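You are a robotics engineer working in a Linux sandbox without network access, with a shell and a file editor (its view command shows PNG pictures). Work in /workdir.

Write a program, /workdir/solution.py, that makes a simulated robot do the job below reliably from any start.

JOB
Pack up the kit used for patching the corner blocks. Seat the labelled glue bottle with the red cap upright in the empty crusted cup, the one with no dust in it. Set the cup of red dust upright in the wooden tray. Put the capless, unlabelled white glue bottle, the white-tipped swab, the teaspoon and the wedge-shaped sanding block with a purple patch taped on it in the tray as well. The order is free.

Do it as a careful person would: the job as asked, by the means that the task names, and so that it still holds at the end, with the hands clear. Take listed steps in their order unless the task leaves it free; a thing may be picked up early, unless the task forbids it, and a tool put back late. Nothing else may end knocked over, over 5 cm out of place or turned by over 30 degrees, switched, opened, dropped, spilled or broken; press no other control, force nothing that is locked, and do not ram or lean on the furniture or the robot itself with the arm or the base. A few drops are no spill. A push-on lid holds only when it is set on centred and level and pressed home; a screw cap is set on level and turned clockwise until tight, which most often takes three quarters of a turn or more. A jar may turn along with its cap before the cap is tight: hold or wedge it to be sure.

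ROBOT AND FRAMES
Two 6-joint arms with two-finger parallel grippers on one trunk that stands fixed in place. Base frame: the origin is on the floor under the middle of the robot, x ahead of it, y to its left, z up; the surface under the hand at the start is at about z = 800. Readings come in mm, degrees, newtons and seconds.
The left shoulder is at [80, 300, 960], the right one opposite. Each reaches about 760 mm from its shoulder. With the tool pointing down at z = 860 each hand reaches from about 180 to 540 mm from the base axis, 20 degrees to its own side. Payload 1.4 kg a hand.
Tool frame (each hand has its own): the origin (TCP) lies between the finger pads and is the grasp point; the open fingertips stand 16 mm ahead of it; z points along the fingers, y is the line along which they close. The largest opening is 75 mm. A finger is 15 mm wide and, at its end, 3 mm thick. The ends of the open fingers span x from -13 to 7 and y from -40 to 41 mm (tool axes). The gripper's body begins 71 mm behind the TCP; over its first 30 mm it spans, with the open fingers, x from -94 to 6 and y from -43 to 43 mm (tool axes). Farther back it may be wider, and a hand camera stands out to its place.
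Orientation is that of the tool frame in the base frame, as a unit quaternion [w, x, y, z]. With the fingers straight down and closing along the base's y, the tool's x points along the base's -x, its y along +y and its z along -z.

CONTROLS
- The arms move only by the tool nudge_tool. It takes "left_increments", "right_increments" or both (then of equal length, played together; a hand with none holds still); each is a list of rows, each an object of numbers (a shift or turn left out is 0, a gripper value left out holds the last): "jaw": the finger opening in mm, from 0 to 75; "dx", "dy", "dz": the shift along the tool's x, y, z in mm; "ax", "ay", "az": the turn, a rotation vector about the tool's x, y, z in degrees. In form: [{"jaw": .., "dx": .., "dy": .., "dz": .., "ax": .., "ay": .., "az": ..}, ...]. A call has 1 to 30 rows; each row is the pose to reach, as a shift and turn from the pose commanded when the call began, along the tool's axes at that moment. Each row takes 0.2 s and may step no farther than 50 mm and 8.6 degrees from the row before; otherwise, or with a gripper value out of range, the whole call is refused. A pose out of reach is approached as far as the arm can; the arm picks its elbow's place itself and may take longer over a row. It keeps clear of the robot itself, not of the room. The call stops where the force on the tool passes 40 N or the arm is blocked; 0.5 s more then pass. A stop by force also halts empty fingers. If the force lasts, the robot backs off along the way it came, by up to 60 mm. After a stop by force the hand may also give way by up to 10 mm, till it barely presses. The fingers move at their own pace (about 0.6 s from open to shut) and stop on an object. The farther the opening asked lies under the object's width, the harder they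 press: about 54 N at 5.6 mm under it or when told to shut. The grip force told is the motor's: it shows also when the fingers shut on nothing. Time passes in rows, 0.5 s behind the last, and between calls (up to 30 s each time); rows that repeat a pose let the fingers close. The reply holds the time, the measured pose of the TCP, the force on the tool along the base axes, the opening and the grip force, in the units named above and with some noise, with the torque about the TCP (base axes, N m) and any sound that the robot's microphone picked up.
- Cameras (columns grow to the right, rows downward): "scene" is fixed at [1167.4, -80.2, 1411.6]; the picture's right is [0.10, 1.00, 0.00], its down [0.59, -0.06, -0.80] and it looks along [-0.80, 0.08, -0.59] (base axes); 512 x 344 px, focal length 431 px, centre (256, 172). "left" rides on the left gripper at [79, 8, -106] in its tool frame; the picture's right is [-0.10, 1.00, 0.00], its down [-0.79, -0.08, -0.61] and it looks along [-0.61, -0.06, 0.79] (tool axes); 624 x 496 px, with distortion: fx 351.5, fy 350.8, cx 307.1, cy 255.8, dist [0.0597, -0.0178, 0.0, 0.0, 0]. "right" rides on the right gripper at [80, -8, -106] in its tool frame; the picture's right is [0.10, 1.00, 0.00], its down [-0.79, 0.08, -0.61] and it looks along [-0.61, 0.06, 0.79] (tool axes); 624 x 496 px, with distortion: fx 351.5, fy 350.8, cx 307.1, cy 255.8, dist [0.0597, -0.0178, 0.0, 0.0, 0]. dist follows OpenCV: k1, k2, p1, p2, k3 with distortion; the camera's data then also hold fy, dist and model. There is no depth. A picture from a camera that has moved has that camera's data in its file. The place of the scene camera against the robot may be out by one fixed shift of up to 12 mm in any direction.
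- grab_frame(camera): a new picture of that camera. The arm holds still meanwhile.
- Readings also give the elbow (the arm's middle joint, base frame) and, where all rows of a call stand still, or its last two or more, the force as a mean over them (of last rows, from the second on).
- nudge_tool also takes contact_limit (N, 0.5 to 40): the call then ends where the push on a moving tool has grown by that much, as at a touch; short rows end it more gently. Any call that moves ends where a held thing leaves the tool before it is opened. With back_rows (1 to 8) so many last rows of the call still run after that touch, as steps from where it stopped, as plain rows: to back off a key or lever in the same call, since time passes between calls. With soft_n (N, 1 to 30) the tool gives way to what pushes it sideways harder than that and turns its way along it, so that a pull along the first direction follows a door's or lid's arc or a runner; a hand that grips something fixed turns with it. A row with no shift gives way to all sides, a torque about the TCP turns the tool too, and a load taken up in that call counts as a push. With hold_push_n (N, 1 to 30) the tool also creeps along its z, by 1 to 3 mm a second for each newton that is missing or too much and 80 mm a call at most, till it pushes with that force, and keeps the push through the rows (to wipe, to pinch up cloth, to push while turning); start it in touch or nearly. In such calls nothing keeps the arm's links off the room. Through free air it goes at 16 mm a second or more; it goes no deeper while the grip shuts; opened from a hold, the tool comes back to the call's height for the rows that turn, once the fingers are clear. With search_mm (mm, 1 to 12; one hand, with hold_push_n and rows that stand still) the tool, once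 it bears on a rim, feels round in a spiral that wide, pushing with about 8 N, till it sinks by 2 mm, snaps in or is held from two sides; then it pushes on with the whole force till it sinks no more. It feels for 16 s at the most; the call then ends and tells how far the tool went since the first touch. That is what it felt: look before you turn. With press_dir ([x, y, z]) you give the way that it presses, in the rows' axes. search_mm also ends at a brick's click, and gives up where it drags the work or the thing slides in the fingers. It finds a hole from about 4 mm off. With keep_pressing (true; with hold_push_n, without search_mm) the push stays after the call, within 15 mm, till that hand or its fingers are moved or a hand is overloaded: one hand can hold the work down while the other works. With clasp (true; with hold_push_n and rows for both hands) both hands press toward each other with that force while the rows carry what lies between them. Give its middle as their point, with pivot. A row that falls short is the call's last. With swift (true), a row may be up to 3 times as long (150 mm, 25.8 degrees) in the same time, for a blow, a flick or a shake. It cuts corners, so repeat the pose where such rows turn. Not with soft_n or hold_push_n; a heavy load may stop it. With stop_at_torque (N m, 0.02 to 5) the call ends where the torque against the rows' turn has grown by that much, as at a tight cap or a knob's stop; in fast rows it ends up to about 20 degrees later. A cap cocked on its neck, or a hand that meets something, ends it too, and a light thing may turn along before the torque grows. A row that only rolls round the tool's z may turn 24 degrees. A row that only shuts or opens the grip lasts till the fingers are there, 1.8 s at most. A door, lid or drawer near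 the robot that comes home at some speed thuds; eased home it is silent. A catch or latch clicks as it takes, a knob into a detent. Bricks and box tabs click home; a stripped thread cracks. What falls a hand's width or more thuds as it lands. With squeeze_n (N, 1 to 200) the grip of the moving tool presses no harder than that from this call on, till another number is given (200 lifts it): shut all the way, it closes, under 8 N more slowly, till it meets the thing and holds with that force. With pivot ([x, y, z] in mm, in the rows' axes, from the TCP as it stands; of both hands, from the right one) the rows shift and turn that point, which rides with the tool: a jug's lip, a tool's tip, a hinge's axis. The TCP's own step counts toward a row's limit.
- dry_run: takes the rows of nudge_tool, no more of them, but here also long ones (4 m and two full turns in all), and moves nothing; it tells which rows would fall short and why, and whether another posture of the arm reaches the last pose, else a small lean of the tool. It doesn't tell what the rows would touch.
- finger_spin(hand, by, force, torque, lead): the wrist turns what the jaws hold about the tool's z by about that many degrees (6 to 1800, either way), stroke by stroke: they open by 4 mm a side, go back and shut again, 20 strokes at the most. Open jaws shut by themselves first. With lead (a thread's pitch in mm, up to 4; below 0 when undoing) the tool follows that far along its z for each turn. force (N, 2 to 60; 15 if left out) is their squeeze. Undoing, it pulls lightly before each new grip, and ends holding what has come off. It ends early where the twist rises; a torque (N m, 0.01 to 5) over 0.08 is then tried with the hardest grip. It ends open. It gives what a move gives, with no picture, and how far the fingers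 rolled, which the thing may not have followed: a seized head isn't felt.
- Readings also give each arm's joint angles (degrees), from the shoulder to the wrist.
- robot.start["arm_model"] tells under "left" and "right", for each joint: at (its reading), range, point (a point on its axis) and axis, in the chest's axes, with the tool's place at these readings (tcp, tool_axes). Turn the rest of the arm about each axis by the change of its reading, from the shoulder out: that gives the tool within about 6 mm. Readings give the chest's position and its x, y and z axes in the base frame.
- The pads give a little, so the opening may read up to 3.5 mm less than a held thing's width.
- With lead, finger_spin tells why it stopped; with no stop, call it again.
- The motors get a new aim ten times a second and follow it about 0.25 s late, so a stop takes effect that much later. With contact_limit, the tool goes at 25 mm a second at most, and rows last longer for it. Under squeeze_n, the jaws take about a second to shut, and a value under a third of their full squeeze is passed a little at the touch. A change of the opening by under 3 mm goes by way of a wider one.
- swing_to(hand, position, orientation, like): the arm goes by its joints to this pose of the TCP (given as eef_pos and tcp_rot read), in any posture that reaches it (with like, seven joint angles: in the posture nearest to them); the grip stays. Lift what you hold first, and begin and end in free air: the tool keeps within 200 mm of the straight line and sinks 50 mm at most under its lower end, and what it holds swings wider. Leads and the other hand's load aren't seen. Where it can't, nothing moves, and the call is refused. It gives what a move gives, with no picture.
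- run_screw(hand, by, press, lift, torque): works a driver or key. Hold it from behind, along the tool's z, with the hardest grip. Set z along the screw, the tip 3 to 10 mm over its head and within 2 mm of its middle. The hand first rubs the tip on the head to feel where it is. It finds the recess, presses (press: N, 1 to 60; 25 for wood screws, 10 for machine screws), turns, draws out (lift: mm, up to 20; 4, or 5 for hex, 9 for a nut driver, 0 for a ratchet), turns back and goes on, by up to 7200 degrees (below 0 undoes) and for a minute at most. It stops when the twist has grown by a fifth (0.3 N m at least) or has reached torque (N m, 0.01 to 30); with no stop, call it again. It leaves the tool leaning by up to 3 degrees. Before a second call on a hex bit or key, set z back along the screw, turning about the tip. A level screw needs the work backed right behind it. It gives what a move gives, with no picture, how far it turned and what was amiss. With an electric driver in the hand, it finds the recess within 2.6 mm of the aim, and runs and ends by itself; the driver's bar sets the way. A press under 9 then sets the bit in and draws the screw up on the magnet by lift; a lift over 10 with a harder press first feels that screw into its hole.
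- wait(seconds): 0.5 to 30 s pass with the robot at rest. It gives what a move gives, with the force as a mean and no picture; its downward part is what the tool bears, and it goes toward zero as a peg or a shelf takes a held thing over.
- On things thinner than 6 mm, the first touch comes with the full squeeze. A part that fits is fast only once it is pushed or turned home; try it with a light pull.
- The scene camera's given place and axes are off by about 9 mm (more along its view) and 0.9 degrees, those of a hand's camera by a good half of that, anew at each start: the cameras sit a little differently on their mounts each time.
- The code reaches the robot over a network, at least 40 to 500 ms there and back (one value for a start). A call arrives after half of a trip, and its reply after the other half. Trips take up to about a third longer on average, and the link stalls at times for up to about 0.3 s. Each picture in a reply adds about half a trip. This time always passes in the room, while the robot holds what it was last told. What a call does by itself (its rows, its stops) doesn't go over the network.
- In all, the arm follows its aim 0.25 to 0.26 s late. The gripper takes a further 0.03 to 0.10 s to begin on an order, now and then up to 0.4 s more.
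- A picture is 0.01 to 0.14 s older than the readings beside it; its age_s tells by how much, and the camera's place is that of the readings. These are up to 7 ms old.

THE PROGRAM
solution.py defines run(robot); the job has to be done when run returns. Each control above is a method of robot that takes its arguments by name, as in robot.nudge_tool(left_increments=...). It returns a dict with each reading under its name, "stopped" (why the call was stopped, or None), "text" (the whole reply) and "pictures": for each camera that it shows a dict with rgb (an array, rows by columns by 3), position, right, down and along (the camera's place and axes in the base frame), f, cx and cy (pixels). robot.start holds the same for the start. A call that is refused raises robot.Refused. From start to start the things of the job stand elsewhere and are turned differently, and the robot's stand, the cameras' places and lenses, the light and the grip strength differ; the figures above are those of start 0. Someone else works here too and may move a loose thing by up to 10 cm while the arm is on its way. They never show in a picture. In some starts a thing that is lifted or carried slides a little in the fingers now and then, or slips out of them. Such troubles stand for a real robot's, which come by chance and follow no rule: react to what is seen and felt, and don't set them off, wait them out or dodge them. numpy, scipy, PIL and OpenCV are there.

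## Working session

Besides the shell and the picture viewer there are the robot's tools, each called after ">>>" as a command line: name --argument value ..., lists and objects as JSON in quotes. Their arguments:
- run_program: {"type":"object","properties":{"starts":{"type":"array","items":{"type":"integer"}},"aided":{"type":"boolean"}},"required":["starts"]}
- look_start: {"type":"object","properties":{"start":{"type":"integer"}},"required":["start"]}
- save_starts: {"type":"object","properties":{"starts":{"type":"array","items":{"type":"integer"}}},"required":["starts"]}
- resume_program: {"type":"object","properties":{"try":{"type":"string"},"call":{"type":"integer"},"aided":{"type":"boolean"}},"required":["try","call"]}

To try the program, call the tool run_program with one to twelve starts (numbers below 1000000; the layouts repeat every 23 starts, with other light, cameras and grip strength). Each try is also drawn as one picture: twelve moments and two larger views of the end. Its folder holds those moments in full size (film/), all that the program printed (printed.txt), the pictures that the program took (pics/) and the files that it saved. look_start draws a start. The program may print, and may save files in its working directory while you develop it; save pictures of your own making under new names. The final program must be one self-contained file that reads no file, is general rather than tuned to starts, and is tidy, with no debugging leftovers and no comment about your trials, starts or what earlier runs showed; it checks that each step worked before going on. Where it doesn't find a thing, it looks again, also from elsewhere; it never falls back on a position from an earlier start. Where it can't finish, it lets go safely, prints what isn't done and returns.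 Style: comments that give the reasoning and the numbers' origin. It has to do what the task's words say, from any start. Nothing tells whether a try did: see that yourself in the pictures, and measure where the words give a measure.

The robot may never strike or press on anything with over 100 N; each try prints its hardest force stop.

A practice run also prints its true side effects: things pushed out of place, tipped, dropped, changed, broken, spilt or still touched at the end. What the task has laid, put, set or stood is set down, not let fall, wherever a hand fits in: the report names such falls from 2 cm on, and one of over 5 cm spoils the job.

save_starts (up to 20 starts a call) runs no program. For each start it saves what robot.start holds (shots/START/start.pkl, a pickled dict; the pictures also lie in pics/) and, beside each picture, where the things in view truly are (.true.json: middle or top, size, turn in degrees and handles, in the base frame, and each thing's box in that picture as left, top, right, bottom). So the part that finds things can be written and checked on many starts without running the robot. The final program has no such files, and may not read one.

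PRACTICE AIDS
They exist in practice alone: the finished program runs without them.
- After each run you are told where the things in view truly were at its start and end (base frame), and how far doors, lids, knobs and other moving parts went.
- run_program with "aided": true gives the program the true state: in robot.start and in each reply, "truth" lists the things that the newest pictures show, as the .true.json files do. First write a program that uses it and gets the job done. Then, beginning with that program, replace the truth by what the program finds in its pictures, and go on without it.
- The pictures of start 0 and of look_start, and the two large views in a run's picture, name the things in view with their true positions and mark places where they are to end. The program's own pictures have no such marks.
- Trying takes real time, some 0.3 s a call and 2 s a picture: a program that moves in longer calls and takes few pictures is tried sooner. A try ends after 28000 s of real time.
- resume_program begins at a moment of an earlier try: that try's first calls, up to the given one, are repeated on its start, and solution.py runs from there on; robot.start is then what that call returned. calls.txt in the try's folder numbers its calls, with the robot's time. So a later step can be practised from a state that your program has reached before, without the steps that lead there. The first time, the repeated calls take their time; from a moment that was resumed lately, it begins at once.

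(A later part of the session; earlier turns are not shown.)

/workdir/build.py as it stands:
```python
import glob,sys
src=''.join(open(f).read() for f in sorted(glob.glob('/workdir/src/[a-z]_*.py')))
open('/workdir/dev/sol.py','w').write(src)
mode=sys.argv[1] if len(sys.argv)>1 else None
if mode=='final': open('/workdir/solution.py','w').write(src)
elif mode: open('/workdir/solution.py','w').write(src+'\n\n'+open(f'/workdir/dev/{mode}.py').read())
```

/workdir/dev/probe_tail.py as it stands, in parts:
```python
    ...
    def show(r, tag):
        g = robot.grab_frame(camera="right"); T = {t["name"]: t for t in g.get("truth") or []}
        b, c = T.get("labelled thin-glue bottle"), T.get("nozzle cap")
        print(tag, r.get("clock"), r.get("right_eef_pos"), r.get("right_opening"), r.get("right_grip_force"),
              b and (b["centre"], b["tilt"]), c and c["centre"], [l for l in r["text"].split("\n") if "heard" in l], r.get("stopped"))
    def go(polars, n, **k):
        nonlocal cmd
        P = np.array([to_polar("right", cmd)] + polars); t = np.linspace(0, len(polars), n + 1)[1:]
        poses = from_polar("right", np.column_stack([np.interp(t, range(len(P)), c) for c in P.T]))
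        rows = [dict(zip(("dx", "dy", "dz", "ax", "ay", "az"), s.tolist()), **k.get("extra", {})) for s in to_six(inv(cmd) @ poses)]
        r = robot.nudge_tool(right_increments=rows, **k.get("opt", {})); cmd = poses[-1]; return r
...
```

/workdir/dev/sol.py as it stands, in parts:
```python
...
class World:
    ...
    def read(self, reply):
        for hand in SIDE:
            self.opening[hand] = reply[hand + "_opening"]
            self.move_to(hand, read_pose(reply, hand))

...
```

```bash
cd /workdir && cat src/a_geometry.py
```

```text
"""Packs the patching kit: the labelled bottle into the empty cup, the other five things into the tray.

Each thing is modelled as a few convex, coloured pieces and found by laying that shape over a picture.
A filter joins all pictures into the poses of the things and the errors of the arms and cameras. Grips,
resting places and ways are planned clear of everything in that filter. The things are then moved one
by one, with a look after each step; when a step fails, the thing is found again and tried anew.
"""
import contextlib
import itertools
import math
from collections import Counter
from functools import partial

import cv2
import numpy as np
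from numpy.linalg import inv, norm
from scipy.spatial import ConvexHull
from scipy.spatial.transform import Rotation

BENCH = 800.0  # height of the work surface, from the task
SIDE = {"left": 1, "right": -1}
OTHER = {"left": "right", "right": "left"}
rng = np.random.default_rng(0)  # for the random searches


# ---------------------------------------------------------------- poses
# A pose is a 4 x 4 matrix (mm); turns are rotation vectors in degrees.
# The helpers also take stacks of poses, so that many can be tried at once.

def vec(*components):
    return np.stack(np.broadcast_arrays(*components), -1).astype(float)


def unit(v):
    return v / (norm(v, axis=-1, keepdims=True) + 1e-9)


def frame(position=(0, 0, 0), turn=(0, 0, 0)):
    position, turn = np.broadcast_arrays(position, turn)
    pose = np.zeros(position.shape[:-1] + (4, 4))
    matrices = Rotation.from_rotvec(np.radians(turn).reshape(-1, 3)).as_matrix()
    pose[..., :3, :3] = matrices.reshape(position.shape + (3,))
    pose[..., :3, 3] = position
    pose[..., 3, 3] = 1
    return pose


def shift(x=0, y=0, z=0):
    return frame(vec(x, y, z))


def spin(x=0, y=0, z=0):
    return frame(turn=vec(x, y, z))


def from_six(six):
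    return frame(six[..., :3], six[..., 3:])


def to_six(pose):
    turn = Rotation.from_matrix(pose[..., :3, :3].reshape(-1, 3, 3)).as_rotvec(degrees=True)
    return np.concatenate([pose[..., :3, 3], turn.reshape(pose.shape[:-2] + (3,))], -1)


def apply(pose, points):
    """Points (n x 3) of a pose's own frame, in the frame that the pose is given in."""
    return np.asarray(points, float) @ np.swapaxes(pose[..., :3, :3], -1, -2) + pose[..., None, :3, 3]


def apart(a, b):
    """Distance (mm) and angle (degrees) between two poses."""
    six = to_six(inv(a) @ b)
    return norm(six[..., :3], axis=-1), norm(six[..., 3:], axis=-1)


def grid(*axes):
    return np.array(list(itertools.product(*axes)), float)


# ---------------------------------------------------------------- shapes
# Sizes were measured from pictures of the things. A thing's frame stands at the middle of
# its foot, with z up and x along its length.

class Part:
    """A convex piece of one colour."""

    def __init__(self, colour, corners):
        self.colour, self.corners = colour, np.array(corners, float)
        hull = ConvexHull(self.corners)
        self.planes = np.unique(hull.equations.round(5), axis=0)
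        normals = hull.equations[:, :3]
        self.edges = np.array([  # two ends, and the normals of the two faces that meet there
            (self.corners[face[k - 1]], self.corners[face[k - 2]], normals[i], normals[j])
            for i, face in enumerate(hull.simplices) for k, j in enumerate(hull.neighbors[i])
            if i < j and normals[i] @ normals[j] < 0.99999])
        low, high = hull.min_bound, hull.max_bound
        self.middle, self.radius = (low + high) / 2, norm(high - low) / 2
        self.halo = min(0.3 * np.median(high - low), 10)  # how far beside it colours are compared
        points = np.random.default_rng(0).uniform(low, high, (4000, 3))
        self.filling = points[(points @ self.planes[:, :3].T + self.planes[:, 3]).max(1) < 0][:24]

    def edge_samples(self, eye, spacing):
        """Points and directions along the outline and the sharp creases seen from the eye."""
        a, b, n1, n2 = self.edges.transpose(1, 0, 2)
        front1, front2 = ((eye - a) * n1).sum(1) > 0, ((eye - a) * n2).sum(1) > 0
        seen = (front1 != front2) | (front1 & ((n1 * n2).sum(1) < 0.75))  # a crease shows from 40 degrees on
        a, b = a[seen], b[seen]
        ends = np.cumsum(norm(b - a, axis=1))
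        at = np.arange(spacing / 2, ends.max(initial=0), spacing)
        i = np.searchsorted(ends, at)
        along = unit(b - a)[i]
        return b[i] - along * (ends[i] - at)[:, None], along

    def entry(self, eye, points, margin=0.0):
        """Where the ray from the eye (0) through each point (1) enters the part; inf for a miss."""
        depth = np.full(len(points), np.inf)
        near = norm(np.cross(unit(points - eye), self.middle - eye), axis=1) < self.radius + 2 * abs(margin)
        outside = self.planes[:, :3] @ eye + self.planes[:, 3] - margin
        closing = (eye - points[near]) @ self.planes[:, :3].T + 1e-9
        t = outside / closing
        enters = np.where(closing > 0, t, 0).max(1).clip(0)
        depth[near] = np.where(enters < np.where(closing < 0, t, np.inf).min(1), enters, np.inf)
        return depth


def lathe(*rings, sides=24):
    """Corners of a round piece from (radius, height) pairs."""
    angle = np.arange(sides) * 2 * np.pi / sides
    return np.vstack([vec(r * np.cos(angle), r * np.sin(angle), z) for r, z in rings])


def rod(height, *rings):
    """The same, lying along x at a height."""
    return lathe(*rings, sides=10)[:, [2, 0, 1]] + (0, 0, height)


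def strip(colour, *stations):
    """A piece of sheet from (x, half its width, height)."""
    return Part(colour, [(x, side * y, z + t) for x, y, z in stations for side in (1, -1) for t in (0, 1)])


def tray_parts():
    """Four walls from one cross-section, and the floor."""
    corners = [(1, 1), (-1, 1), (-1, -1), (1, -1)]
    profile = [(104.2, 84, 1), (104.2, 84, 49), (96.5, 76.3, 49), (95.8, 75.6, 8)]
    walls = [Part("tray", [(i * x, j * y, z) for i, j in (corners[k], corners[k - 1]) for x, y, z in profile])
             for k in range(4)]
    return walls + [Part("tray", grid((-96.5, 96.5), (-76.3, 76.3), (1, 7.9)))]


# A finger in sections, in the tool frame: (z, least x, thickness). Its other edge runs along x = 7.
FINGER = np.array([(16, -5, 2.3), (-6, -22.4, 6.3), (-20, -36, 13), (-50, -88, 25), (-58, -88, 28)])


def fingers(opening, sections=FINGER):
    return [Part("hand", [(x, side * (opening / 2 + y), z) for z, back, thick in sections
                          for x in (7, back) for y in (0, thick)]) for side in (1, -1)]


def hand_parts(opening):
    """What a hand hides in a picture: its fingers, its body and its wrist."""
    body, wrist = grid((-94, 8), (-65, 65), (-58, -100)), grid((-110, 0), (-45, 45), (-100, -270))
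    return fingers(opening, FINGER[:2]) + fingers(opening, FINGER[1:]) + [Part("hand", body), Part("hand", wrist)]


TRAY, CUP, DUST, BLOCK, SWAB, SPOON = "tray", "empty cup", "dust cup", "sanding block", "swab", "teaspoon"
CAPPED, BARE = "labelled bottle", "capless bottle"
BOTTLE = [Part("white", lathe((12.5, 0), (16.4, 3), (16.4, 49), (13.5, 58), (9, 66), (6.3, 73))),
          Part("white", lathe((6.3, 72), (5.8, 81), sides=12))]
PARTS = {
    TRAY: tray_parts(),
    CUP: [Part("cup", lathe((35, 0), (39.3, 5), (40.3, 61.7))), Part("cup", lathe((38.3, 60), (38.3, 61.8)))],
    DUST: [Part("cup", lathe((30, 0), (33.8, 5), (34.6, 63.7))), Part("dust", lathe((32.7, 62), (32.7, 63.8)))],
    CAPPED: BOTTLE + [Part("cap", lathe((6, 83.5), (6, 107), sides=12))],
    BARE: BOTTLE + [Part("white", lathe((2.6, 81), (1.3, 104), sides=8))],
    BLOCK: [Part("block", [(i * x, y, z) for i in (1, -1) for y in (-15.3, 15.3) for x, z in ((41.7, 0), (7, 35.8))]),
            Part("patch", [(-x, y, 43 - 1.032 * x + t) for x in (13, 39) for y in (-12, 12) for t in (-1, 0.3)])],
    SWAB: [Part("stick", rod(3.5, (2.1, -86), (2.1, 68))),
           Part("white", rod(4.5, (2.5, 64.5), (4.1, 70), (4.6, 76), (3.7, 82), (1, 86)))],
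    SPOON: [Part("steel", lathe((1, 9.9), (0.6, 2)) * (22.9, 13.9, 1) + (48, 0, 0)),
            strip("handle", (25, 1.5, 12.5), (-50, 4.1, 0)),
            strip("handle", (-49, 4.1, 0), (-66, 4.1, 1.5), (-69, 2, 1.7))],
}
ROUND = (CUP, DUST, CAPPED, BARE)
CORNERS = {name: np.vstack([part.corners for part in parts]) for name, parts in PARTS.items()}
# For keeping clear: boxes (x range, y range, z range). For round things x stands for the radius.
ANY = (-999, 999)
SOLIDS = {
    TRAY: [((96, 104.5), (-84, 84), (0, 50)), ((-104.5, -96), (-84, 84), (0, 50)),
           ((-104, 104), (76, 84.5), (0, 50)), ((-104, 104), (-84.5, -76), (0, 50))],
    CUP: [((37, 42), ANY, (0, 63))],
    DUST: [((32, 35.5), ANY, (0, 64)), ((-33, 33), ANY, (0, 39))],
    CAPPED: [((-17, 16.5), ANY, (0, 56)), ((-11, 11), ANY, (0, 68)), ((-6, 6), ANY, (0, 107))],
    BARE: [((-17, 16.5), ANY, (0, 56)), ((-11, 11), ANY, (0, 68)), ((-6, 6), ANY, (0, 104))],
    BLOCK: [((-x, x), (-15.5, 15.5), (0, z)) for x, z in ((42, 10), (30, 23), (16, 36))],
    SWAB: [((-86, 66), (-2, 2), (0, 6)), ((66, 86), (-5, 5), (0, 9))],
    SPOON: [((-70, 25), (-4, 4), (0, 13)), ((25, 71), (-14, 14), (0, 10))],
}
# Points that stand for each thing when it is tested against the others.
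SKINS = {
    TRAY: grid((-100, 0, 100), (-80, 0, 80), (25,)),
    CUP: lathe((40, 3), (41, 62), sides=12),
    DUST: lathe((33, 1), (35, 30), (36, 63), sides=14),
    CAPPED: lathe((16, 1), (16.5, 25), (16.5, 50), (6, 78), (6, 107), sides=8),
    BARE: lathe((16, 1), (16.5, 25), (16.5, 50), (6, 78), (2, 104), sides=8),
    BLOCK: np.vstack([grid((-42, -21, 0, 21, 42), (-15.5, 15.5), (1,)), grid((-7, 7), (-15.5, 15.5), (35,))]),
    SWAB: grid(np.linspace(-86, 86, 16), (-2, 2), (3,)),
    SPOON: np.vstack([grid(np.linspace(-70, 25, 8), (-3, 3), (4,)),
                      lathe((1, 5), sides=10) * (22.5, 14.2, 1) + (48, 0, 0)]),
}


def gap(name, pose, points):
    """Distance of points from a thing; below zero inside it."""
    local = apply(inv(pose), points)
    if name in ROUND:
        local = vec(np.hypot(local[..., 0], local[..., 1]), 0, local[..., 2])
    gaps = []
    for box in np.array(SOLIDS[name]):
        x, y, z = (abs(local[..., k] - box[k].mean()) - np.ptp(box[k]) / 2 for k in range(3))
        most = np.maximum(x, np.maximum(y, z))
        gaps.append(np.where(most < 0, most, np.sqrt(x.clip(0) ** 2 + y.clip(0) ** 2 + z.clip(0) ** 2)))
    return np.min(gaps, axis=0)


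def laid(name, turn):
    """A thing turned over and laid on z = 0, with the middle of its main part over the origin."""
    corners = apply(frame(turn=turn), PARTS[name][0].corners)
    return frame((*-corners.mean(0)[:2], -corners[:, 2].min()), turn)


# The ways in which a thing can come to rest, the usual one first. A dropped bottle mostly
# lies; the block may land on either flank or on either slope (which rises at 46 degrees).
FALLS = {CAPPED: [(0, 90, 0)], BARE: [(0, 90, 0)], BLOCK: [(90, 0, 0), (-90, 0, 0), (0, 134, 0), (0, -134, 0)]}
STANCES = {name: [np.eye(4)] + [laid(name, turn) for turn in FALLS.get(name, [])] for name in PARTS}


def stance(name, pose):
    """The way of resting that is nearest to a pose."""
    return max(STANCES[name], key=lambda lie: lie[2, :3] @ pose[2, :3])


def fallen(name, pose):
    return stance(name, pose) is not STANCES[name][0]


def footing(name, pose):
    """The level frame under a thing's middle, however it lies."""
    return pose @ inv(stance(name, pose))


# ---------------------------------------------------------------- arms
# Links and ranges are those of robot.start["arm_model"]. Joints: azimuth, shoulder, elbow,
# wrist pitch, wrist swing, roll.
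UPPER_ARM, FOREARM, ELBOW_STRAIGHT = 264, math.hypot(60, 245), math.degrees(math.atan2(60, 245))
JOINT_LOW, JOINT_HIGH = np.array([(-140, -88, 2, -88, -88, -118), (140, 118, 175, 88, 88, 118)])


def shoulder(hand):
    return np.array([60, 300 * SIDE[hand], 960])


def azimuth(hand, point):
    offset = point[..., :2] - shoulder(hand)[:2]
    return np.degrees(np.arctan2(offset[..., 1], offset[..., 0]))


def forward(hand, joints):
    """The tool pose for joint angles."""
    around, upper, elbow, pitch, swing, roll = np.moveaxis(joints, -1, 0)
    return (frame(shoulder(hand), vec(0, 0, around)) @ frame((20, 0, 0), vec(0, upper, 0))
            @ frame((0, 0, UPPER_ARM), vec(0, elbow, 0)) @ frame((-60, 0, 245), vec(0, pitch, 0))
            @ frame((0, 0, 73.8), vec(-swing, 0, 0)) @ spin(z=roll) @ shift(44, 0, 166.5))


def inverse(hand, tool):
    """Joint angles for a tool pose, and the distance from shoulder to wrist that it needs."""
    wrist = apply(tool, [(-44, 0, -166.5)])[..., 0, :]
    around = azimuth(hand, wrist)
    axes = spin(z=-around) @ tool
    pitch = np.arctan2(axes[..., 0, 2], axes[..., 2, 2]) % (2 * np.pi)
    swing, roll = np.arcsin(axes[..., 1, 2].clip(-1, 1)), np.arctan2(axes[..., 1, 0], axes[..., 1, 1])
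    wrist = wrist - shoulder(hand)
    out = np.hypot(wrist[..., 0], wrist[..., 1]) - 20 - 73.8 * np.sin(pitch)
    up = wrist[..., 2] - 73.8 * np.cos(pitch)
    span = np.hypot(out, up)
    bend = np.arccos(np.clip((span ** 2 - UPPER_ARM ** 2 - FOREARM ** 2) / (2 * UPPER_ARM * FOREARM), -1, 1))
    upper = np.arctan2(out, up) - np.arctan2(FOREARM * np.sin(bend), UPPER_ARM + FOREARM * np.cos(bend))
    upper, elbow, pitch, swing, roll = np.degrees([upper, bend, pitch, swing, roll])
    elbow = elbow + ELBOW_STRAIGHT
    return vec(around, upper, elbow, pitch - upper - elbow, swing, roll), span


def pointing(position, heading, tilt):
    """A tool pose whose fingers lean from straight down toward a heading; the camera trails behind."""
    return frame(position, vec(0, 0, heading)) @ spin(y=180 - np.asarray(tilt))
```

```bash
cd /workdir && cat src/c_world.py; cat dev/probe_tail.py; ls; ls tries | tail -30
```

```text
# ---------------------------------------------------------------- what is where
FLOORS = {TRAY: 8, CUP: 3}  # thickness of their bottoms
BENCH_AREA = np.array([(280, -520), (830, 470)])  # all that an arm could reach
HEAP = 250  # the heap of corner blocks begins no nearer than this behind the tray's middle
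BENCH_POINTS = grid(range(430, 740, 12), range(-400, 330, 15), (BENCH,))  # where the bench's colour is read
FOUND = 0.38  # in finding, a true match scores 0.45 to 0.75, a chance one under 0.35
PROVEN = 0.33  # the same, for a thing whose place another picture gave
# In following, bare bench scores about 0.15, and a true match at least a tenth more than this:
KEPT = {TRAY: 0.48, CUP: 0.4, DUST: 0.4, CAPPED: 0.33, BARE: 0.31, BLOCK: 0.37, SWAB: 0.48, SPOON: 0.42}
PLAY = np.array([1.5, 1.5, 1.5, 0.4, 0.4, 0.4])  # what a hand's error changes by from posture to posture
# A held thing moves mostly in the plane of the pads: a little as it is gripped, and hardly at
# all from look to look, unless it slides.
SEATING, CREEP = (1.5, 0.5, 1.5, 1.5, 1.5, 1.5), (0.8, 0.2, 0.8, 0.3, 0.3, 0.3)


def camera_pose(picture):
    return np.vstack([np.column_stack([picture[k] for k in ("right", "down", "along", "position")]), (0, 0, 0, 1)])


def read_pose(reply, hand):
    turn = Rotation.from_quat(np.roll(reply[hand + "_tcp_rot"], -1)).as_rotvec(degrees=True)
    return frame(reply[hand + "_eef_pos"], turn)


class World:
    """A Kalman filter over the poses of the things and the errors of the cameras and joints.

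    Readings are degrees and millimetres off, but a hand's camera sees both its fingertips and
    things of known size standing on the bench, which fixes where the fingers truly are."""

    def __init__(self, robot):
        self.robot = robot
        start = robot.start
        blocks = ["scene", *PARTS, *itertools.product(SIDE, ("joints", "play", "mount"))]
        self.block = {key: slice(6 * i, 6 * i + 6) for i, key in enumerate(blocks)}
        self.error = np.zeros(6 * len(blocks))
        self.cover = np.zeros((len(self.error),) * 2)
        self.foot, self.holder = {}, {}  # what carries each thing: a level frame on the bench, or a hand
        self.anchor = {}  # the pose of each known thing in that frame
        self.upset = set()  # things that were dropped or missed, and so may have fallen over
        self.proven = set()  # things that a hand's camera has told from their likes
        self.bench = {camera: [] for camera in start["pictures"]}  # its colour in each picture so far
        self.scene = camera_pose(start["pictures"]["scene"])
        self.reset("scene", (10, 10, 12, 1, 1, 1))  # this and the spreads below follow the task's figures
        self.joints, self.opening, self.mount, self.calibrated = {}, {}, {}, dict.fromkeys(SIDE, 0)
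        for hand in SIDE:
            self.mount[hand] = inv(read_pose(start, hand)) @ camera_pose(start["pictures"][hand])
            self.joints[hand] = inverse(hand, read_pose(start, hand))[0]
            self.reset((hand, "joints"), (1, 1, 1, 2, 2, 2))
            self.reset((hand, "play"), PLAY)
            self.reset((hand, "mount"), (4, 4, 4, 0.6, 0.6, 0.6))
        self.read(start)

    def reset(self, key, spread):
        """Forget what is known of one error: it is zero, give or take `spread`."""
        block = self.block[key]
        self.error[block] = self.cover[block] = self.cover[:, block] = 0
        self.loosen(key, spread)

    def loosen(self, key, spread):
        self.cover[self.block[key], self.block[key]] += np.diag(np.square(spread))

    def read(self, reply):
        for hand in SIDE:
            self.opening[hand] = reply[hand + "_opening"]
            self.move_to(hand, read_pose(reply, hand))

    def move_to(self, hand, reading):
        """The farther a hand has gone, the less its last error says about the next."""
        distance, angle = apart(forward(hand, self.joints[hand]), reading)
        keep, block = math.exp(-distance / 400 - angle / 90), self.block[hand, "play"]
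        self.error[block] *= keep
        self.cover[block] *= keep
        self.cover[:, block] *= keep
        self.loosen((hand, "play"), PLAY * math.sqrt(1 - keep ** 2))
        self.joints[hand] = inverse(hand, reading)[0]

    def pose(self, key, error=None):
        """The true pose of a hand or a thing."""
        error = self.error if error is None else error
        if key in SIDE:
            joints = self.joints[key] + error[..., self.block[key, "joints"]]
            return forward(key, joints) @ from_six(error[..., self.block[key, "play"]])
        carrier = self.pose(self.holder[key], error) if key in self.holder else self.foot[key]
        return carrier @ from_six(error[..., self.block[key]]) @ self.anchor[key]

    def place(self, name):
        return footing(name, self.pose(name))[:3, 3]

    def camera(self, name, error=None):
        error = self.error if error is None else error
        if name == "scene":
            return self.scene @ from_six(error[..., self.block[name]])
        return self.pose(name, error) @ self.mount[name] @ from_six(error[..., self.block[name, "mount"]])

    def joints_for(self, hand, tools):
        """What the joints will read when the hand truly has these poses, and the arm's span then."""
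        joints, span = inverse(hand, tools @ inv(from_six(self.error[self.block[hand, "play"]])))
        return joints - self.error[self.block[hand, "joints"]], span

    def standing(self, but=None):
        """The poses of all known things that no hand holds."""
        return {name: self.pose(name) for name in self.anchor if name not in self.holder and name != but}

    def within(self, name, points):
        """Which points lie over the inside of the tray or of the empty cup."""
        local = apply(inv(self.pose(name)), points)[..., :2]
        return (abs(local) < (96.5, 76.5)).all(-1) if name == TRAY else norm(local, axis=-1) < 38.5

    def inside(self, name, box):
        return name in self.anchor and box in self.anchor and bool(self.within(box, self.place(name)[None])[0])

    def held(self, hand):
        return next((name for name, holder in self.holder.items() if holder == hand), None)

    def ground(self, points, but=None):
        """The height of what a thing would stand on at these points."""
        height = np.full(points.shape[:-1], BENCH)
        for name, floor in FLOORS.items():
            if name in self.anchor and name != but:
                height += floor * self.within(name, points)
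        return height

    def stand(self, name, pose, doubt):
        """Note a thing as resting near this pose, to within `doubt` mm."""
        self.holder.pop(name, None)
        self.anchor[name], foot = stance(name, pose), footing(name, pose)
        turn = math.degrees(math.atan2(foot[1, 0], foot[0, 0]))
        self.foot[name] = frame((*foot[:2, 3], self.ground(foot[None, :3, 3], name)[0]), (0, 0, turn))
        self.reset(name, (doubt, doubt, 0.4, 0.3, 0.3, 0 if name in ROUND and not fallen(name, pose) else doubt / 2))

    def hold(self, name, hand, grip):
        """Note a thing as held; `grip` is the tool's pose in the thing's frame."""
        self.holder[name], self.anchor[name] = hand, inv(grip)
        self.reset(name, SEATING)
        self.upset.discard(name)

    def mistrust(self, name):
        self.proven.discard(name)
        self.upset.add(name)

    def forget(self, name):
        self.holder.pop(name, None)
        self.anchor.pop(name, None)
        self.mistrust(name)

    def relative(self, camera, key, origin):
        """Where a camera should see a thing, as a small move from `origin`, and how each error bears on that."""
        errors = self.error + 0.01 * np.eye(len(self.error) + 1, len(self.error), -1)
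        seen = to_six(inv(origin) @ inv(self.camera(camera, errors)) @ self.pose(key, errors))
        return seen[0], (seen[1:] - seen[0]).T / 0.01

    def doubt(self, view, camera, key):
        """Covariance of where a camera should see a thing, in the thing's own axes."""
        _, slope = self.relative(camera, key, inv(view.pose) @ self.pose(key))
        return slope @ self.cover @ slope.T

    def absorb(self, view, camera, key, pose, parts=None):
        """Measure a thing closely and update the filter, unless that goes against all known so far."""
        fit = measure(view, key, pose, self.doubt(view, camera, key) + np.eye(6), parts)
        if fit is None:
            return False
        pose, rows, values = fit
        expected, slope = self.relative(camera, key, inv(view.pose) @ pose)
        rows, surprise = rows @ slope, values - rows @ expected
        spread = rows @ self.cover @ rows.T
        chi_square = surprise @ np.linalg.solve(spread + np.eye(6), surprise)
        if chi_square > 45:  # a true match gives about 6, one for each freedom
            return False
        gain = self.cover @ rows.T @ inv(spread + np.eye(6) * max(1, chi_square / 6))  # odd readings count less
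        self.error += gain @ surprise
        self.cover -= gain @ rows @ self.cover
        self.aim(view, camera)
        return True

    def aim(self, view, camera):
        """Bring a view up to date with the filter."""
        view.pose = self.camera(camera)
        view.blockers = {name: (PARTS[name], self.pose(name)) for name in self.anchor}
        view.blockers.update({hand: (view.hands[hand], self.pose(hand)) for hand in SIDE})

    def follow(self, view, camera, key, parts=None):
        """Search for a thing as far round its expected pose as the filter is in doubt."""
        pose = self.pose(key)
        values, vectors = np.linalg.eigh(self.doubt(view, camera, key))
        spread = vectors * np.sqrt(values.clip(0)) * 1.3
        rounds = 3 + int(math.log2(1 + norm(spread[:3]) / 2))
        return ranked(climb(view, key, pose, spread, rounds, FOLLOWING, parts) for _ in range(rounds - 2))[0]

    def barred(self, view, name, pose):
        """Whether a match must be false, since the thing can't stand there."""
        others, place = self.standing(but=name), footing(name, pose)[:3, 3]
        if (place[:2] < BENCH_AREA[0]).any() or (place[:2] > BENCH_AREA[1]).any():
            return True
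        boxes = [box for box in FLOORS if box in others and self.within(box, place[None])[0]]
        if (boxes and name in FLOORS) or (CUP in boxes and name == DUST):
            return True
        # The corner blocks heaped behind the kit have the sanding block's shape, but no patch.
        if name == BLOCK and TRAY in others and place[0] - others[TRAY][0, 3] > HEAP:
            return "patch" not in Outline(view, name, pose).on
        points = apply(pose, np.vstack([SKINS[name], PARTS[name][0].filling]))
        return any(gap(other, at, points).min() < -5 or (other in (DUST, CAPPED, BARE) and norm(at[:3, 3] - place) < 25)
                   for other, at in others.items())

    def seek(self, view, name, area):
        """Search an area for a thing that stands free of the others."""
        ground, barred = partial(self.ground, but=name), partial(self.barred, view, name)
        lies = STANCES[name] if name in self.upset else STANCES[name][:1]
        return ranked(search(view, name, lie, *area, ground, barred) for lie in lies)[0]

    def snap(self, camera):
        """Take a picture and make it ready for matching."""
        picture = self.robot.grab_frame(camera=camera)["pictures"][camera]
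        if camera in SIDE:
            self.move_to(camera, camera_pose(picture) @ inv(self.mount[camera]))
        view = View(picture, {hand: hand_parts(self.opening[hand]) for hand in SIDE})
        self.aim(view, camera)
        # A camera keeps its exposure, so earlier pictures stand in where little bench shows.
        pixels = view.pixels(BENCH_POINTS[view.shows(BENCH_POINTS)])
        if len(pixels) >= 40:
            self.bench[camera].append(np.median(view.sample(view.colour, pixels), axis=0))
        view.classify(np.median(self.bench[camera][-5:] or [np.median(view.colour[-100:], axis=(0, 1))], axis=0))
        return view

    def roam(self, view, camera, name, keenly):
        """The best match for a thing that has slid in the fingers or been moved, by up to 10 cm."""
        pose = self.pose(name)
        if name in self.holder:  # each is held over its balance, so it slides straight down
            spread = self.relative(camera, name, inv(view.pose) @ pose)[1][:, self.block[name]] * SEATING
            drops = range(6, 31, 4)  # from what following covers to the length of the pads, twice over
            return ranked(climb(view, name, shift(z=-drop) @ pose, spread, 3, FOLLOWING) for drop in drops)[0]
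        matches = []
        score, there = self.seek(view, name, (pose[:2, 3] - 130, pose[:2, 3] + 130))
        if score > FOUND:
            matches.append(climb(view, name, there, level_spread(name, there, 1.5, 1.5, 1), 2, FOLLOWING))
        if keenly:  # colour can't be relied on from close by, so edges alone are tried as well
            spread = level_spread(name, pose, 12, 12, 8)
            matches += [climb(view, name, pose, spread * wider, 6, FOLLOWING) for wider in (1, 1, 2.5, 2.5)]
        enough = min(0.4, 0.7 * Outline(view, name, pose).share)  # a mere scrap of outline fits anywhere
        matches = [(score, at) for score, at in matches
                   if Outline(view, name, at).share > enough and not self.barred(view, name, at)]
        return ranked([*matches, (0.0, pose)])[0]

    def relocate(self, name, pose):
        """Note that a thing has slid or been moved. What stands in it has gone along."""
        if name in self.holder:
            self.hold(name, self.holder[name], inv(pose) @ self.pose(self.holder[name]))
            return
        was, others = self.pose(name), self.standing(but=name)
        riders = {other: at for other, at in others.items() if name in FLOORS and self.inside(other, name)}
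        self.stand(name, pose, 15)
        if apart(was, pose)[0] > 25 or stance(name, was) is not stance(name, pose):
            self.proven.discard(name)
        for other, at in riders.items():
            self.stand(other, self.pose(name) @ inv(was) @ at, 10)

    def look(self, camera, *focus):
        """Take a picture and learn from it, with most care for the things in focus.
        Gives the score of each thing that it shows, and 0 for one that it should show but doesn't."""
        view = self.snap(camera)
        # The wide-open fingertips tell how the camera sits on its hand.
        if camera in SIDE and self.opening[camera] > 70 and self.calibrated[camera] < 3:
            tips = fingers(self.opening[camera], FINGER[:2])
            score, pose = self.follow(view, camera, camera, parts=tips)
            self.calibrated[camera] += bool(score > PROVEN and self.absorb(view, camera, camera, pose, tips))

        # Large things first: they fix the camera, and the search for the small ones narrows.
        scores, doubtful = {}, []
        for name in [name for name in PARTS if name in self.anchor]:
            outline = Outline(view, name, self.pose(name))
            if not outline.usable or outline.share < (0.15 if name in focus else 0.3):
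                continue
            if name in self.holder:
                self.loosen(name, CREEP)
            scores[name], pose = self.follow(view, camera, name)
            if name in focus or not (scores[name] > KEPT[name] + 0.12 and self.absorb(view, camera, name, pose)):
                doubtful.append(name)

        # Whatever is in focus or fits badly may have moved: its old place has to beat the best other.
        for name in doubtful:
            score, pose = self.follow(view, camera, name)
            other, there = self.roam(view, camera, name, name in focus)
            # The fingers' own edges flatter false matches in the hand, so a slide has to be plain.
            lead = other - score - 0.1 * (name in self.holder)
            stays = score > KEPT[name] and lead < 0.06 and self.absorb(view, camera, name, pose)
            if not stays and other > KEPT[name] and lead > -0.03:
                self.relocate(name, there)
                self.absorb(view, camera, name, there)
                score = other
            scores[name] = score * (score > KEPT[name])

        # Things that are not known yet are sought all over the bench.
        for name in [name for name in PARTS if name not in self.anchor]:
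            score, pose = self.seek(view, name, BENCH_AREA)
            if score > FOUND:
                self.stand(name, pose, 40)
                self.absorb(view, camera, name, pose)
                scores[name] = score
        if camera in SIDE:
            self.proven.update(name for name, score in scores.items()
                               if score and likeness(view, name, self.pose(name)) > PROVEN)
        return scores

def run(robot):
    def show(r, tag):
        g = robot.grab_frame(camera="right"); T = {t["name"]: t for t in g.get("truth") or []}
        b, c = T.get("labelled thin-glue bottle"), T.get("nozzle cap")
        print(tag, r.get("clock"), r.get("right_eef_pos"), r.get("right_opening"), r.get("right_grip_force"),
              b and (b["centre"], b["tilt"]), c and c["centre"], [l for l in r["text"].split("\n") if "heard" in l], r.get("stopped"))
    def go(polars, n, **k):
        nonlocal cmd
        P = np.array([to_polar("right", cmd)] + polars); t = np.linspace(0, len(polars), n + 1)[1:]
        poses = from_polar("right", np.column_stack([np.interp(t, range(len(P)), c) for c in P.T]))
        rows = [dict(zip(("dx", "dy", "dz", "ax", "ay", "az"), s.tolist()), **k.get("extra", {})) for s in to_six(inv(cmd) @ poses)]
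        r = robot.nudge_tool(right_increments=rows, **k.get("opt", {})); cmd = poses[-1]; return r
    r = robot.nudge_tool(right_increments=[{}]) if "right_eef_pos" not in robot.start else robot.start
    cmd = read_pose(r, "right"); show(r, "start"); here = to_polar("right", cmd)
    end = to_polar("right", frame((681, -84.3, 952.6), Rotation.from_quat([-0.138, 0.867, 0.095, 0.468]).as_rotvec(degrees=True)))
    #BODY
build.py
dev
pics
runs
shots
solution.py
src
start0
viewls: cannot access 'tries': No such file or directory
```

```bash
cd /workdir && ls runs | tail -30; ls runs/017_start94; sed -n 50,80p runs/017_start94/calls.txt | cut -c1-260; cat runs/017_start94/printed.txt
```

```text
015_start69
015_start70
015_start71
016_start72
016_start73
016_start74
016_start75
016_start76
016_start77
016_start78
016_start79
016_start80
016_start81
016_start82
016_start87
017_start110
017_start83
017_start84
017_start85
017_start86
017_start88
017_start89
017_start90
017_start91
017_start92
017_start93
017_start94
018_start94
019_start94
020_start94
calls.txt
film
film.png
pics
printed.txt
solution.py
50 150.3 s grab_frame
51 155.8 s nudge_tool
52 156.1 s grab_frame
53 158.9 s nudge_tool
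54 161.0 s nudge_tool
55 161.3 s grab_frame
56 165.4 s nudge_tool
57 165.8 s grab_frame
58 171.6 s nudge_tool
59 173.7 s nudge_tool
60 174.2 s grab_frame
61 180.1 s nudge_tool
62 180.5 s grab_frame
63 187.8 s nudge_tool
64 190.2 s nudge_tool
65 192.3 s nudge_tool
66 193.8 s nudge_tool
67 196.9 s nudge_tool
68 198.6 s nudge_tool
69 202.0 s nudge_tool
70 202.3 s grab_frame
71 206.8 s nudge_tool
72 207.1 s grab_frame
73 214.7 s nudge_tool
74 215.1 s grab_frame
75 222.0 s nudge_tool
76 222.4 s grab_frame
77 231.7 s nudge_tool
78 232.1 s grab_frame
79 236.6 s nudge_tool
80 236.9 s grab_frame
Setback: the labelled bottle was not seen sitting well in the fingers.
Setback: the labelled bottle was not found.
Setback: the labelled bottle was not found.
Not done: the labelled bottle was not seen in the empty cup.
```

```bash
cd /workdir && for r in 018 019 020; do echo == $r; tail -8 runs/${r}_start94/solution.py; cat runs/${r}_start94/printed.txt | cut -c1-250; done; ls runs/017_start94/pics | head -50; ls runs/017_start94/film
```

```text
== 018
def run(robot):
    s = robot.start
    print(s.get("text", "")[:900])
    for t in s.get("truth") or []:
        if "glue bottle" in t["name"] or "cap" in t["name"] or "cup" in t["name"]:
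            print({k: t[k] for k in t if k != "box"})
clock: 180.1
left_eef_pos: [172.4, 545.7, 1025.8]
left_tcp_rot: [0.065, -0.54, 0.838, 0.045]
left_force: [0.6, 0.6, 0.9]
left_ft_torque: [-0.06, 0.01, -0.01]
left_opening: 74.9
left_grip_force: 0.2
left_joint angles: [-65.3, 1.7, 0.0, 91.6, 77.7, 90.3, 0.4]
left_elbow: [72.1, 325.0, 1224.0]
right_eef_pos: [681.0, -84.3, 952.6]
right_tcp_rot: [0.468, -0.138, 0.867, 0.095]
right_force: [3.9, 2.1, 1.2]
right_ft_torque: [-0.06, 0.12, -0.06]
right_opening: 10.8
right_grip_force: 22.7
right_joint angles: [18.7, 51.8, 0.0, 52.7, 18.4, 88.5, 1.4]
right_elbow: [275.1, -227.0, 1122.8]
right joints allow a turn about the tool's z of: [110.0, -120.0]
chest position: [0.3, 0.1, 960.0]
chest axes: [[1.0, 0.0, 0.0], [0.0, 1.0, 0.0], [0.0, 0.0, 1.0]]
heard: pop
{'name': 'labelled thin-glue bottle', 'centre': [683.0, -85.0, 890.0], 'size': [33.0, 33.0, 104.0], 'yaw': 154.0, 'tilt': 1, 'foot_top_z': [837.0, 942.0]}
{'name': 'red dust cup', 'centre': [697.0, 46.0, 832.0], 'size': [73.0, 71.0, 64.0], 'yaw': -44.0, 'tilt': 0, 'foot_top_z': [800.0, 864.0]}
{'name': 'bare thin-glue bottle', 'centre': [585.0, 259.0, 852.0], 'size': [33.0, 33.0, 104.0], 'yaw': -126.0, 'tilt': 0, 'foot_top_z': [800.0, 904.0]}
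{'name': 'nozzle cap', 'centre': [684.0, -85.0, 952.0], 'size': [12.0, 12.0, 24.0], 'yaw': 153.0, 'tilt': 1, 'foot_top_z': [940.0, 964.0]}
{'name': 'bottle cup', 'centre': [690.0, -80.0, 831.0], 'size': [84.0, 82.0, 62.0], 'yaw': -90.0, 'tilt': 0, 'foot_top_z': [800.0, 862.0]}
== 019
        b, c = T.get("labelled thin-glue bottle"), T.get("nozzle cap")
        print(tag, r.get("clock"), r.get("right_eef_pos"), r.get("right_opening"), r.get("right_grip_force"),
              b and (b["centre"], b["tilt"]), c and c["centre"], [l for l in r["text"].split("\n") if "heard" in l], r.get("stopped"))
    show(robot.start, "start")
    for i in range(12):
        r = robot.nudge_tool(right_increments=[{"dz": -1.5, "dx": -2.2}, {"dz": -3, "dx": -4.4}] if i < 8 else [{}] * 3)
        g = robot.grab_frame(camera="right")
        show(dict(r, truth=g.get("truth")), i)
start 174.2 [577.1, -286.4, 924.2] 10.8 23.1 ([578.0, -286.0, 882.0], 1) [579.0, -286.0, 925.0] [] None
0 175.6 [576.3, -286.9, 929.8] 10.8 22.5 ([577.0, -286.0, 887.0], 1) [578.0, -286.0, 930.0] [] None
1 177.5 [576.6, -287.4, 934.9] 10.8 22.8 ([578.0, -286.0, 892.0], 1) [578.0, -286.0, 935.0] [] None
2 179.3 [576.0, -287.1, 939.7] 10.8 22.9 ([577.0, -286.0, 897.0], 1) [578.0, -286.0, 940.0] [] None
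3 181.1 [575.8, -286.8, 944.8] 10.8 22.8 ([577.0, -286.0, 902.0], 1) [578.0, -286.0, 945.0] [] None
4 182.8 [575.6, -286.9, 948.8] 10.8 22.7 ([577.0, -286.0, 906.0], 1) [577.0, -286.0, 949.0] [] None
5 184.6 [575.8, -287.3, 955.2] 10.8 22.6 ([577.0, -287.0, 913.0], 1) [577.0, -286.0, 956.0] [] None
6 186.4 [575.4, -287.6, 961.0] 10.8 22.5 ([576.0, -287.0, 918.0], 1) [577.0, -286.0, 961.0] [] None
7 188.1 [575.6, -287.1, 966.9] 10.8 22.5 ([577.0, -287.0, 924.0], 1) [577.0, -286.0, 967.0] [] None
8 190.1 [575.7, -287.1, 967.1] 10.8 22.8 ([577.0, -287.0, 924.0], 1) [577.0, -286.0, 967.0] [] None
9 192.0 [575.8, -287.1, 967.4] 10.8 23.1 ([577.0, -287.0, 925.0], 1) [577.0, -286.0, 968.0] [] None
10 194.1 [575.9, -287.1, 967.8] 10.8 22.9 ([577.0, -287.0, 925.0], 1) [578.0, -286.0, 968.0] [] None
11 196.1 [575.9, -287.1, 968.0] 10.8 23.0 ([577.0, -287.0, 925.0], 1) [578.0, -286.0, 968.0] [] None
== 020
    r = robot.nudge_tool(right_increments=[{}]) if "right_eef_pos" not in robot.start else robot.start
    cmd = read_pose(r, "right"); show(r, "start"); here = to_polar("right", cmd)
    end = to_polar("right", frame((681, -84.3, 952.6), Rotation.from_quat([-0.138, 0.867, 0.095, 0.468]).as_rotvec(degrees=True)))
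    show(go([here + (0, 0, 60, 0, 0, 0), end + (0, -15, 45, 0, 0, 0)], 18), "carried")
    show(go([end + (0, -15, 45, 0, 0, 0)], 3), "still")
    show(go([end + (0, 0, 5, 0, 0, 0)], 6), "down")
    show(go([end + (0, 0, 5, 0, 0, 0)], 3), "still")

start 174.2 [577.2, -286.5, 924.3] 10.8 22.8 ([578.0, -286.0, 882.0], 1) [579.0, -286.0, 925.0] [] None
carried 179.3 [666.6, -90.5, 1013.5] 10.8 22.5 ([671.0, -92.0, 971.0], 1) [670.0, -92.0, 1014.0] [] None
still 181.2 [666.5, -90.5, 1013.9] 10.8 23.1 ([671.0, -92.0, 971.0], 1) [670.0, -92.0, 1014.0] [] None
down 183.8 [679.7, -85.7, 975.8] 10.8 22.4 ([684.0, -87.0, 933.0], 0) [683.0, -87.0, 976.0] [] None
still 185.8 [679.7, -85.7, 975.6] 10.8 22.8 ([684.0, -87.0, 932.0], 0) [683.0, -87.0, 975.0] [] None
000_left.json
000_left.png
000_right.json
000_right.png
000_scene.json
000_scene.png
006_scene.json
006_scene.png
009_right.json
009_right.png
012_right.json
012_right.png
016_right.json
016_right.png
018_right.json
018_right.png
022_right.json
022_right.png
026_right.json
026_right.png
029_right.json
029_right.png
035_right.json
035_right.png
038_right.json
038_right.png
041_right.json
041_right.png
045_right.json
045_right.png
047_right.json
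047_right.png
051_right.json
051_right.png
054_right.json
054_right.png
056_right.json
056_right.png
062_right.json
062_right.png
065_right.json
065_right.png
067_right.json
067_right.png
071_right.json
071_right.png
073_right.json
073_right.png
077_right.json
077_right.png
00_0s.png
01_36s.png
02_70s.png
03_97s.png
04_134s.png
05_188s.png
06_237s.png
07_304s.png
08_388s.png
09_459s.png
10_555s.png
11_630s.png
```

```bash
cd /workdir && python3 build.py && python3 - <<'E'
t=open('dev/probe_tail.py').read().replace('#BODY','''show(go([here + (0, 0, 40, 0, 0, 0), end + (0, -5, 5, 0, 0, 0)], 18), "carried")
    for dz in (-5, -12, -18, -24, -30, -36):
        show(go([end + (0, 0, dz, 0, 0, 0)], 3), dz)
    for i in range(6):
        show(go([end + (0, 0, -36 if i % 2 else 10, 0, 0, 0)], 2), "jerk")
    for i in range(6):
        show(go([end + (0, 0, -30, 0, 0, 0)], 10), "still")
''')
open('solution.py','w').write(open('dev/sol.py').read()+t)
E
```

```text
(no output)
```

>>> resume_program --try "017_start94" --call 60 --aided true

```text
start 94: the program ran to its end; ended at 223 s after 39 calls; force stops 0; side effects: spare thin glue is still touched; spare thin glue/cap is still touched; picture: runs/021_start94/film.png
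truly, at the start (base frame, mm): labelled thin-glue bottle middle [589.0, -285.0, 852.0], turned 139.0 degrees; taped sanding block middle [708.0, 164.0, 818.0], turned -165.0 degrees; wooden tray top [520.0, 20.0, 808.0], turned -92.0 degrees; red dust cup middle [697.0, 46.0, 832.0], turned -44.0 degrees; bare thin-glue bottle middle [585.0, 259.0, 852.0], turned -126.0 degrees; teaspoon middle [456.0, -331.0, 807.0], turned -180.0 degrees; glue swab middle [545.0, -191.0, 804.0], turned -21.0 degrees; nozzle cap middle [589.0, -285.0, 895.0], turned 139.0 degrees; wooden tray middle [520.0, 20.0, 825.0], turned -90.0 degrees; bottle cup middle [690.0, -80.0, 831.0], turned -90.0 degrees
truly, at the end (base frame, mm): labelled thin-glue bottle middle [686.0, -85.0, 893.0], turned 154.0 degrees; taped sanding block middle [708.0, 164.0, 818.0], turned -165.0 degrees; wooden tray top [520.0, 20.0, 808.0], turned -92.0 degrees; red dust cup middle [697.0, 46.0, 832.0], turned -44.0 degrees; bare thin-glue bottle middle [585.0, 259.0, 852.0], turned -126.0 degrees; teaspoon middle [499.0, 34.0, 815.0], turned -86.0 degrees; glue swab middle [474.0, 22.0, 812.0], turned 97.0 degrees; nozzle cap middle [686.0, -85.0, 936.0], turned 154.0 degrees; bottle cup middle [690.0, -80.0, 831.0], turned -90.0 degrees; sander lever middle [877.0, -126.0, 909.0], turned to -0.0 degrees (shut 0.0, open 9.0); air sander middle [859.0, -140.0, 861.0], turned -142.0 degrees; wooden tray middle [520.0, 20.0, 825.0], turned -90.0 degrees; sander pad middle [897.0, -110.0, 811.0], turned to 0.0 degrees (shut 0.0, open 360.0); corner block middle [879.0, 99.0, 826.0], turned -48.0 degrees; corner block middle [952.0, -34.0, 822.0], turned -66.0 degrees; corner block middle [835.0, 137.0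, 822.0], turned 75.0 degrees
truly, parts that move: sander lever turns from 0 (shut) to 9 (open) degrees: -0 at the start, -0 to -0 on the way, -0 at the end; sander pad turns from 0 (shut) to 360 (open) degrees: 0 at the start, 0 to 0 on the way, 0 at the end
start 174.2 [577.2, -286.5, 924.3] 10.8 22.8 ([578.0, -286.0, 882.0], 1) [579.0, -286.0, 925.0] [] None
carried 179.4 [677.8, -87.5, 974.8] 10.8 22.5 ([682.0, -88.0, 931.0], 1) [681.0, -88.0, 974.0] [] None
-5 181.4 [678.7, -86.5, 960.8] 10.8 23.1 ([682.0, -88.0, 918.0], 0) [682.0, -88.0, 961.0] [] None
-12 183.4 [681.4, -85.3, 960.1] 10.8 22.7 ([685.0, -87.0, 917.0], 1) [685.0, -87.0, 960.0] [] None
-18 185.4 [681.6, -85.2, 954.9] 10.8 22.7 ([685.0, -87.0, 912.0], 1) [685.0, -87.0, 955.0] [] None
-24 187.3 [681.9, -85.3, 949.3] 10.8 22.7 ([686.0, -86.0, 906.0], 1) [685.0, -86.0, 949.0] [] None
-30 189.3 [681.4, -85.0, 942.8] 10.8 23.0 ([685.0, -86.0, 900.0], 1) [685.0, -86.0, 943.0] [] None
-36 191.3 [682.0, -84.7, 938.2] 10.8 23.1 ([686.0, -86.0, 895.0], 1) [685.0, -86.0, 938.0] [] None
jerk 193.2 [679.6, -85.1, 971.4] 10.8 22.8 ([683.0, -87.0, 928.0], 0) [683.0, -87.0, 971.0] [] None
jerk 195.0 [681.6, -84.1, 936.5] 10.8 22.6 ([686.0, -86.0, 894.0], 1) [685.0, -86.0, 937.0] [] None
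jerk 196.8 [679.7, -85.6, 968.5] 10.8 23.5 ([683.0, -87.0, 925.0], 0) [683.0, -87.0, 968.0] [] None
jerk 198.6 [682.2, -83.8, 939.3] 10.8 22.8 ([686.0, -86.0, 896.0], 1) [686.0, -86.0, 939.0] [] None
jerk 200.4 [681.2, -84.1, 976.8] 10.8 22.4 ([685.0, -86.0, 933.0], 1) [685.0, -86.0, 976.0] [] None
jerk 202.1 [683.5, -84.8, 937.8] 10.8 23.2 ([687.0, -85.0, 895.0], 1) [686.0, -85.0, 938.0] [] None
still 205.5 [682.8, -84.4, 937.4] 10.8 23.0 ([686.0, -85.0, 894.0], 0) [686.0, -85.0, 937.0] [] None
still 208.9 [682.7, -84.4, 937.3] 10.8 22.6 ([686.0, -85.0, 894.0], 0) [686.0, -85.0, 937.0] [] None
still 212.3 [682.7, -84.4, 937.2] 10.8 22.8 ([686.0, -85.0, 894.0], 0) [686.0, -85.0, 937.0] [] None
still 215.6 [682.7, -84.4, 937.1] 10.8 22.8 ([686.0, -85.0, 894.0], 0) [686.0, -85.0, 937.0] [] None
still 219.0 [682.7, -84.3, 937.0] 10.8 22.7 ([686.0, -85.0, 893.0], 0) [686.0, -85.0, 936.0] [] None
still 222.4 [682.7, -84.3, 936.9] 10.8 23.1 ([686.0, -85.0, 893.0], 0) [686.0, -85.0, 936.0] [] None
```

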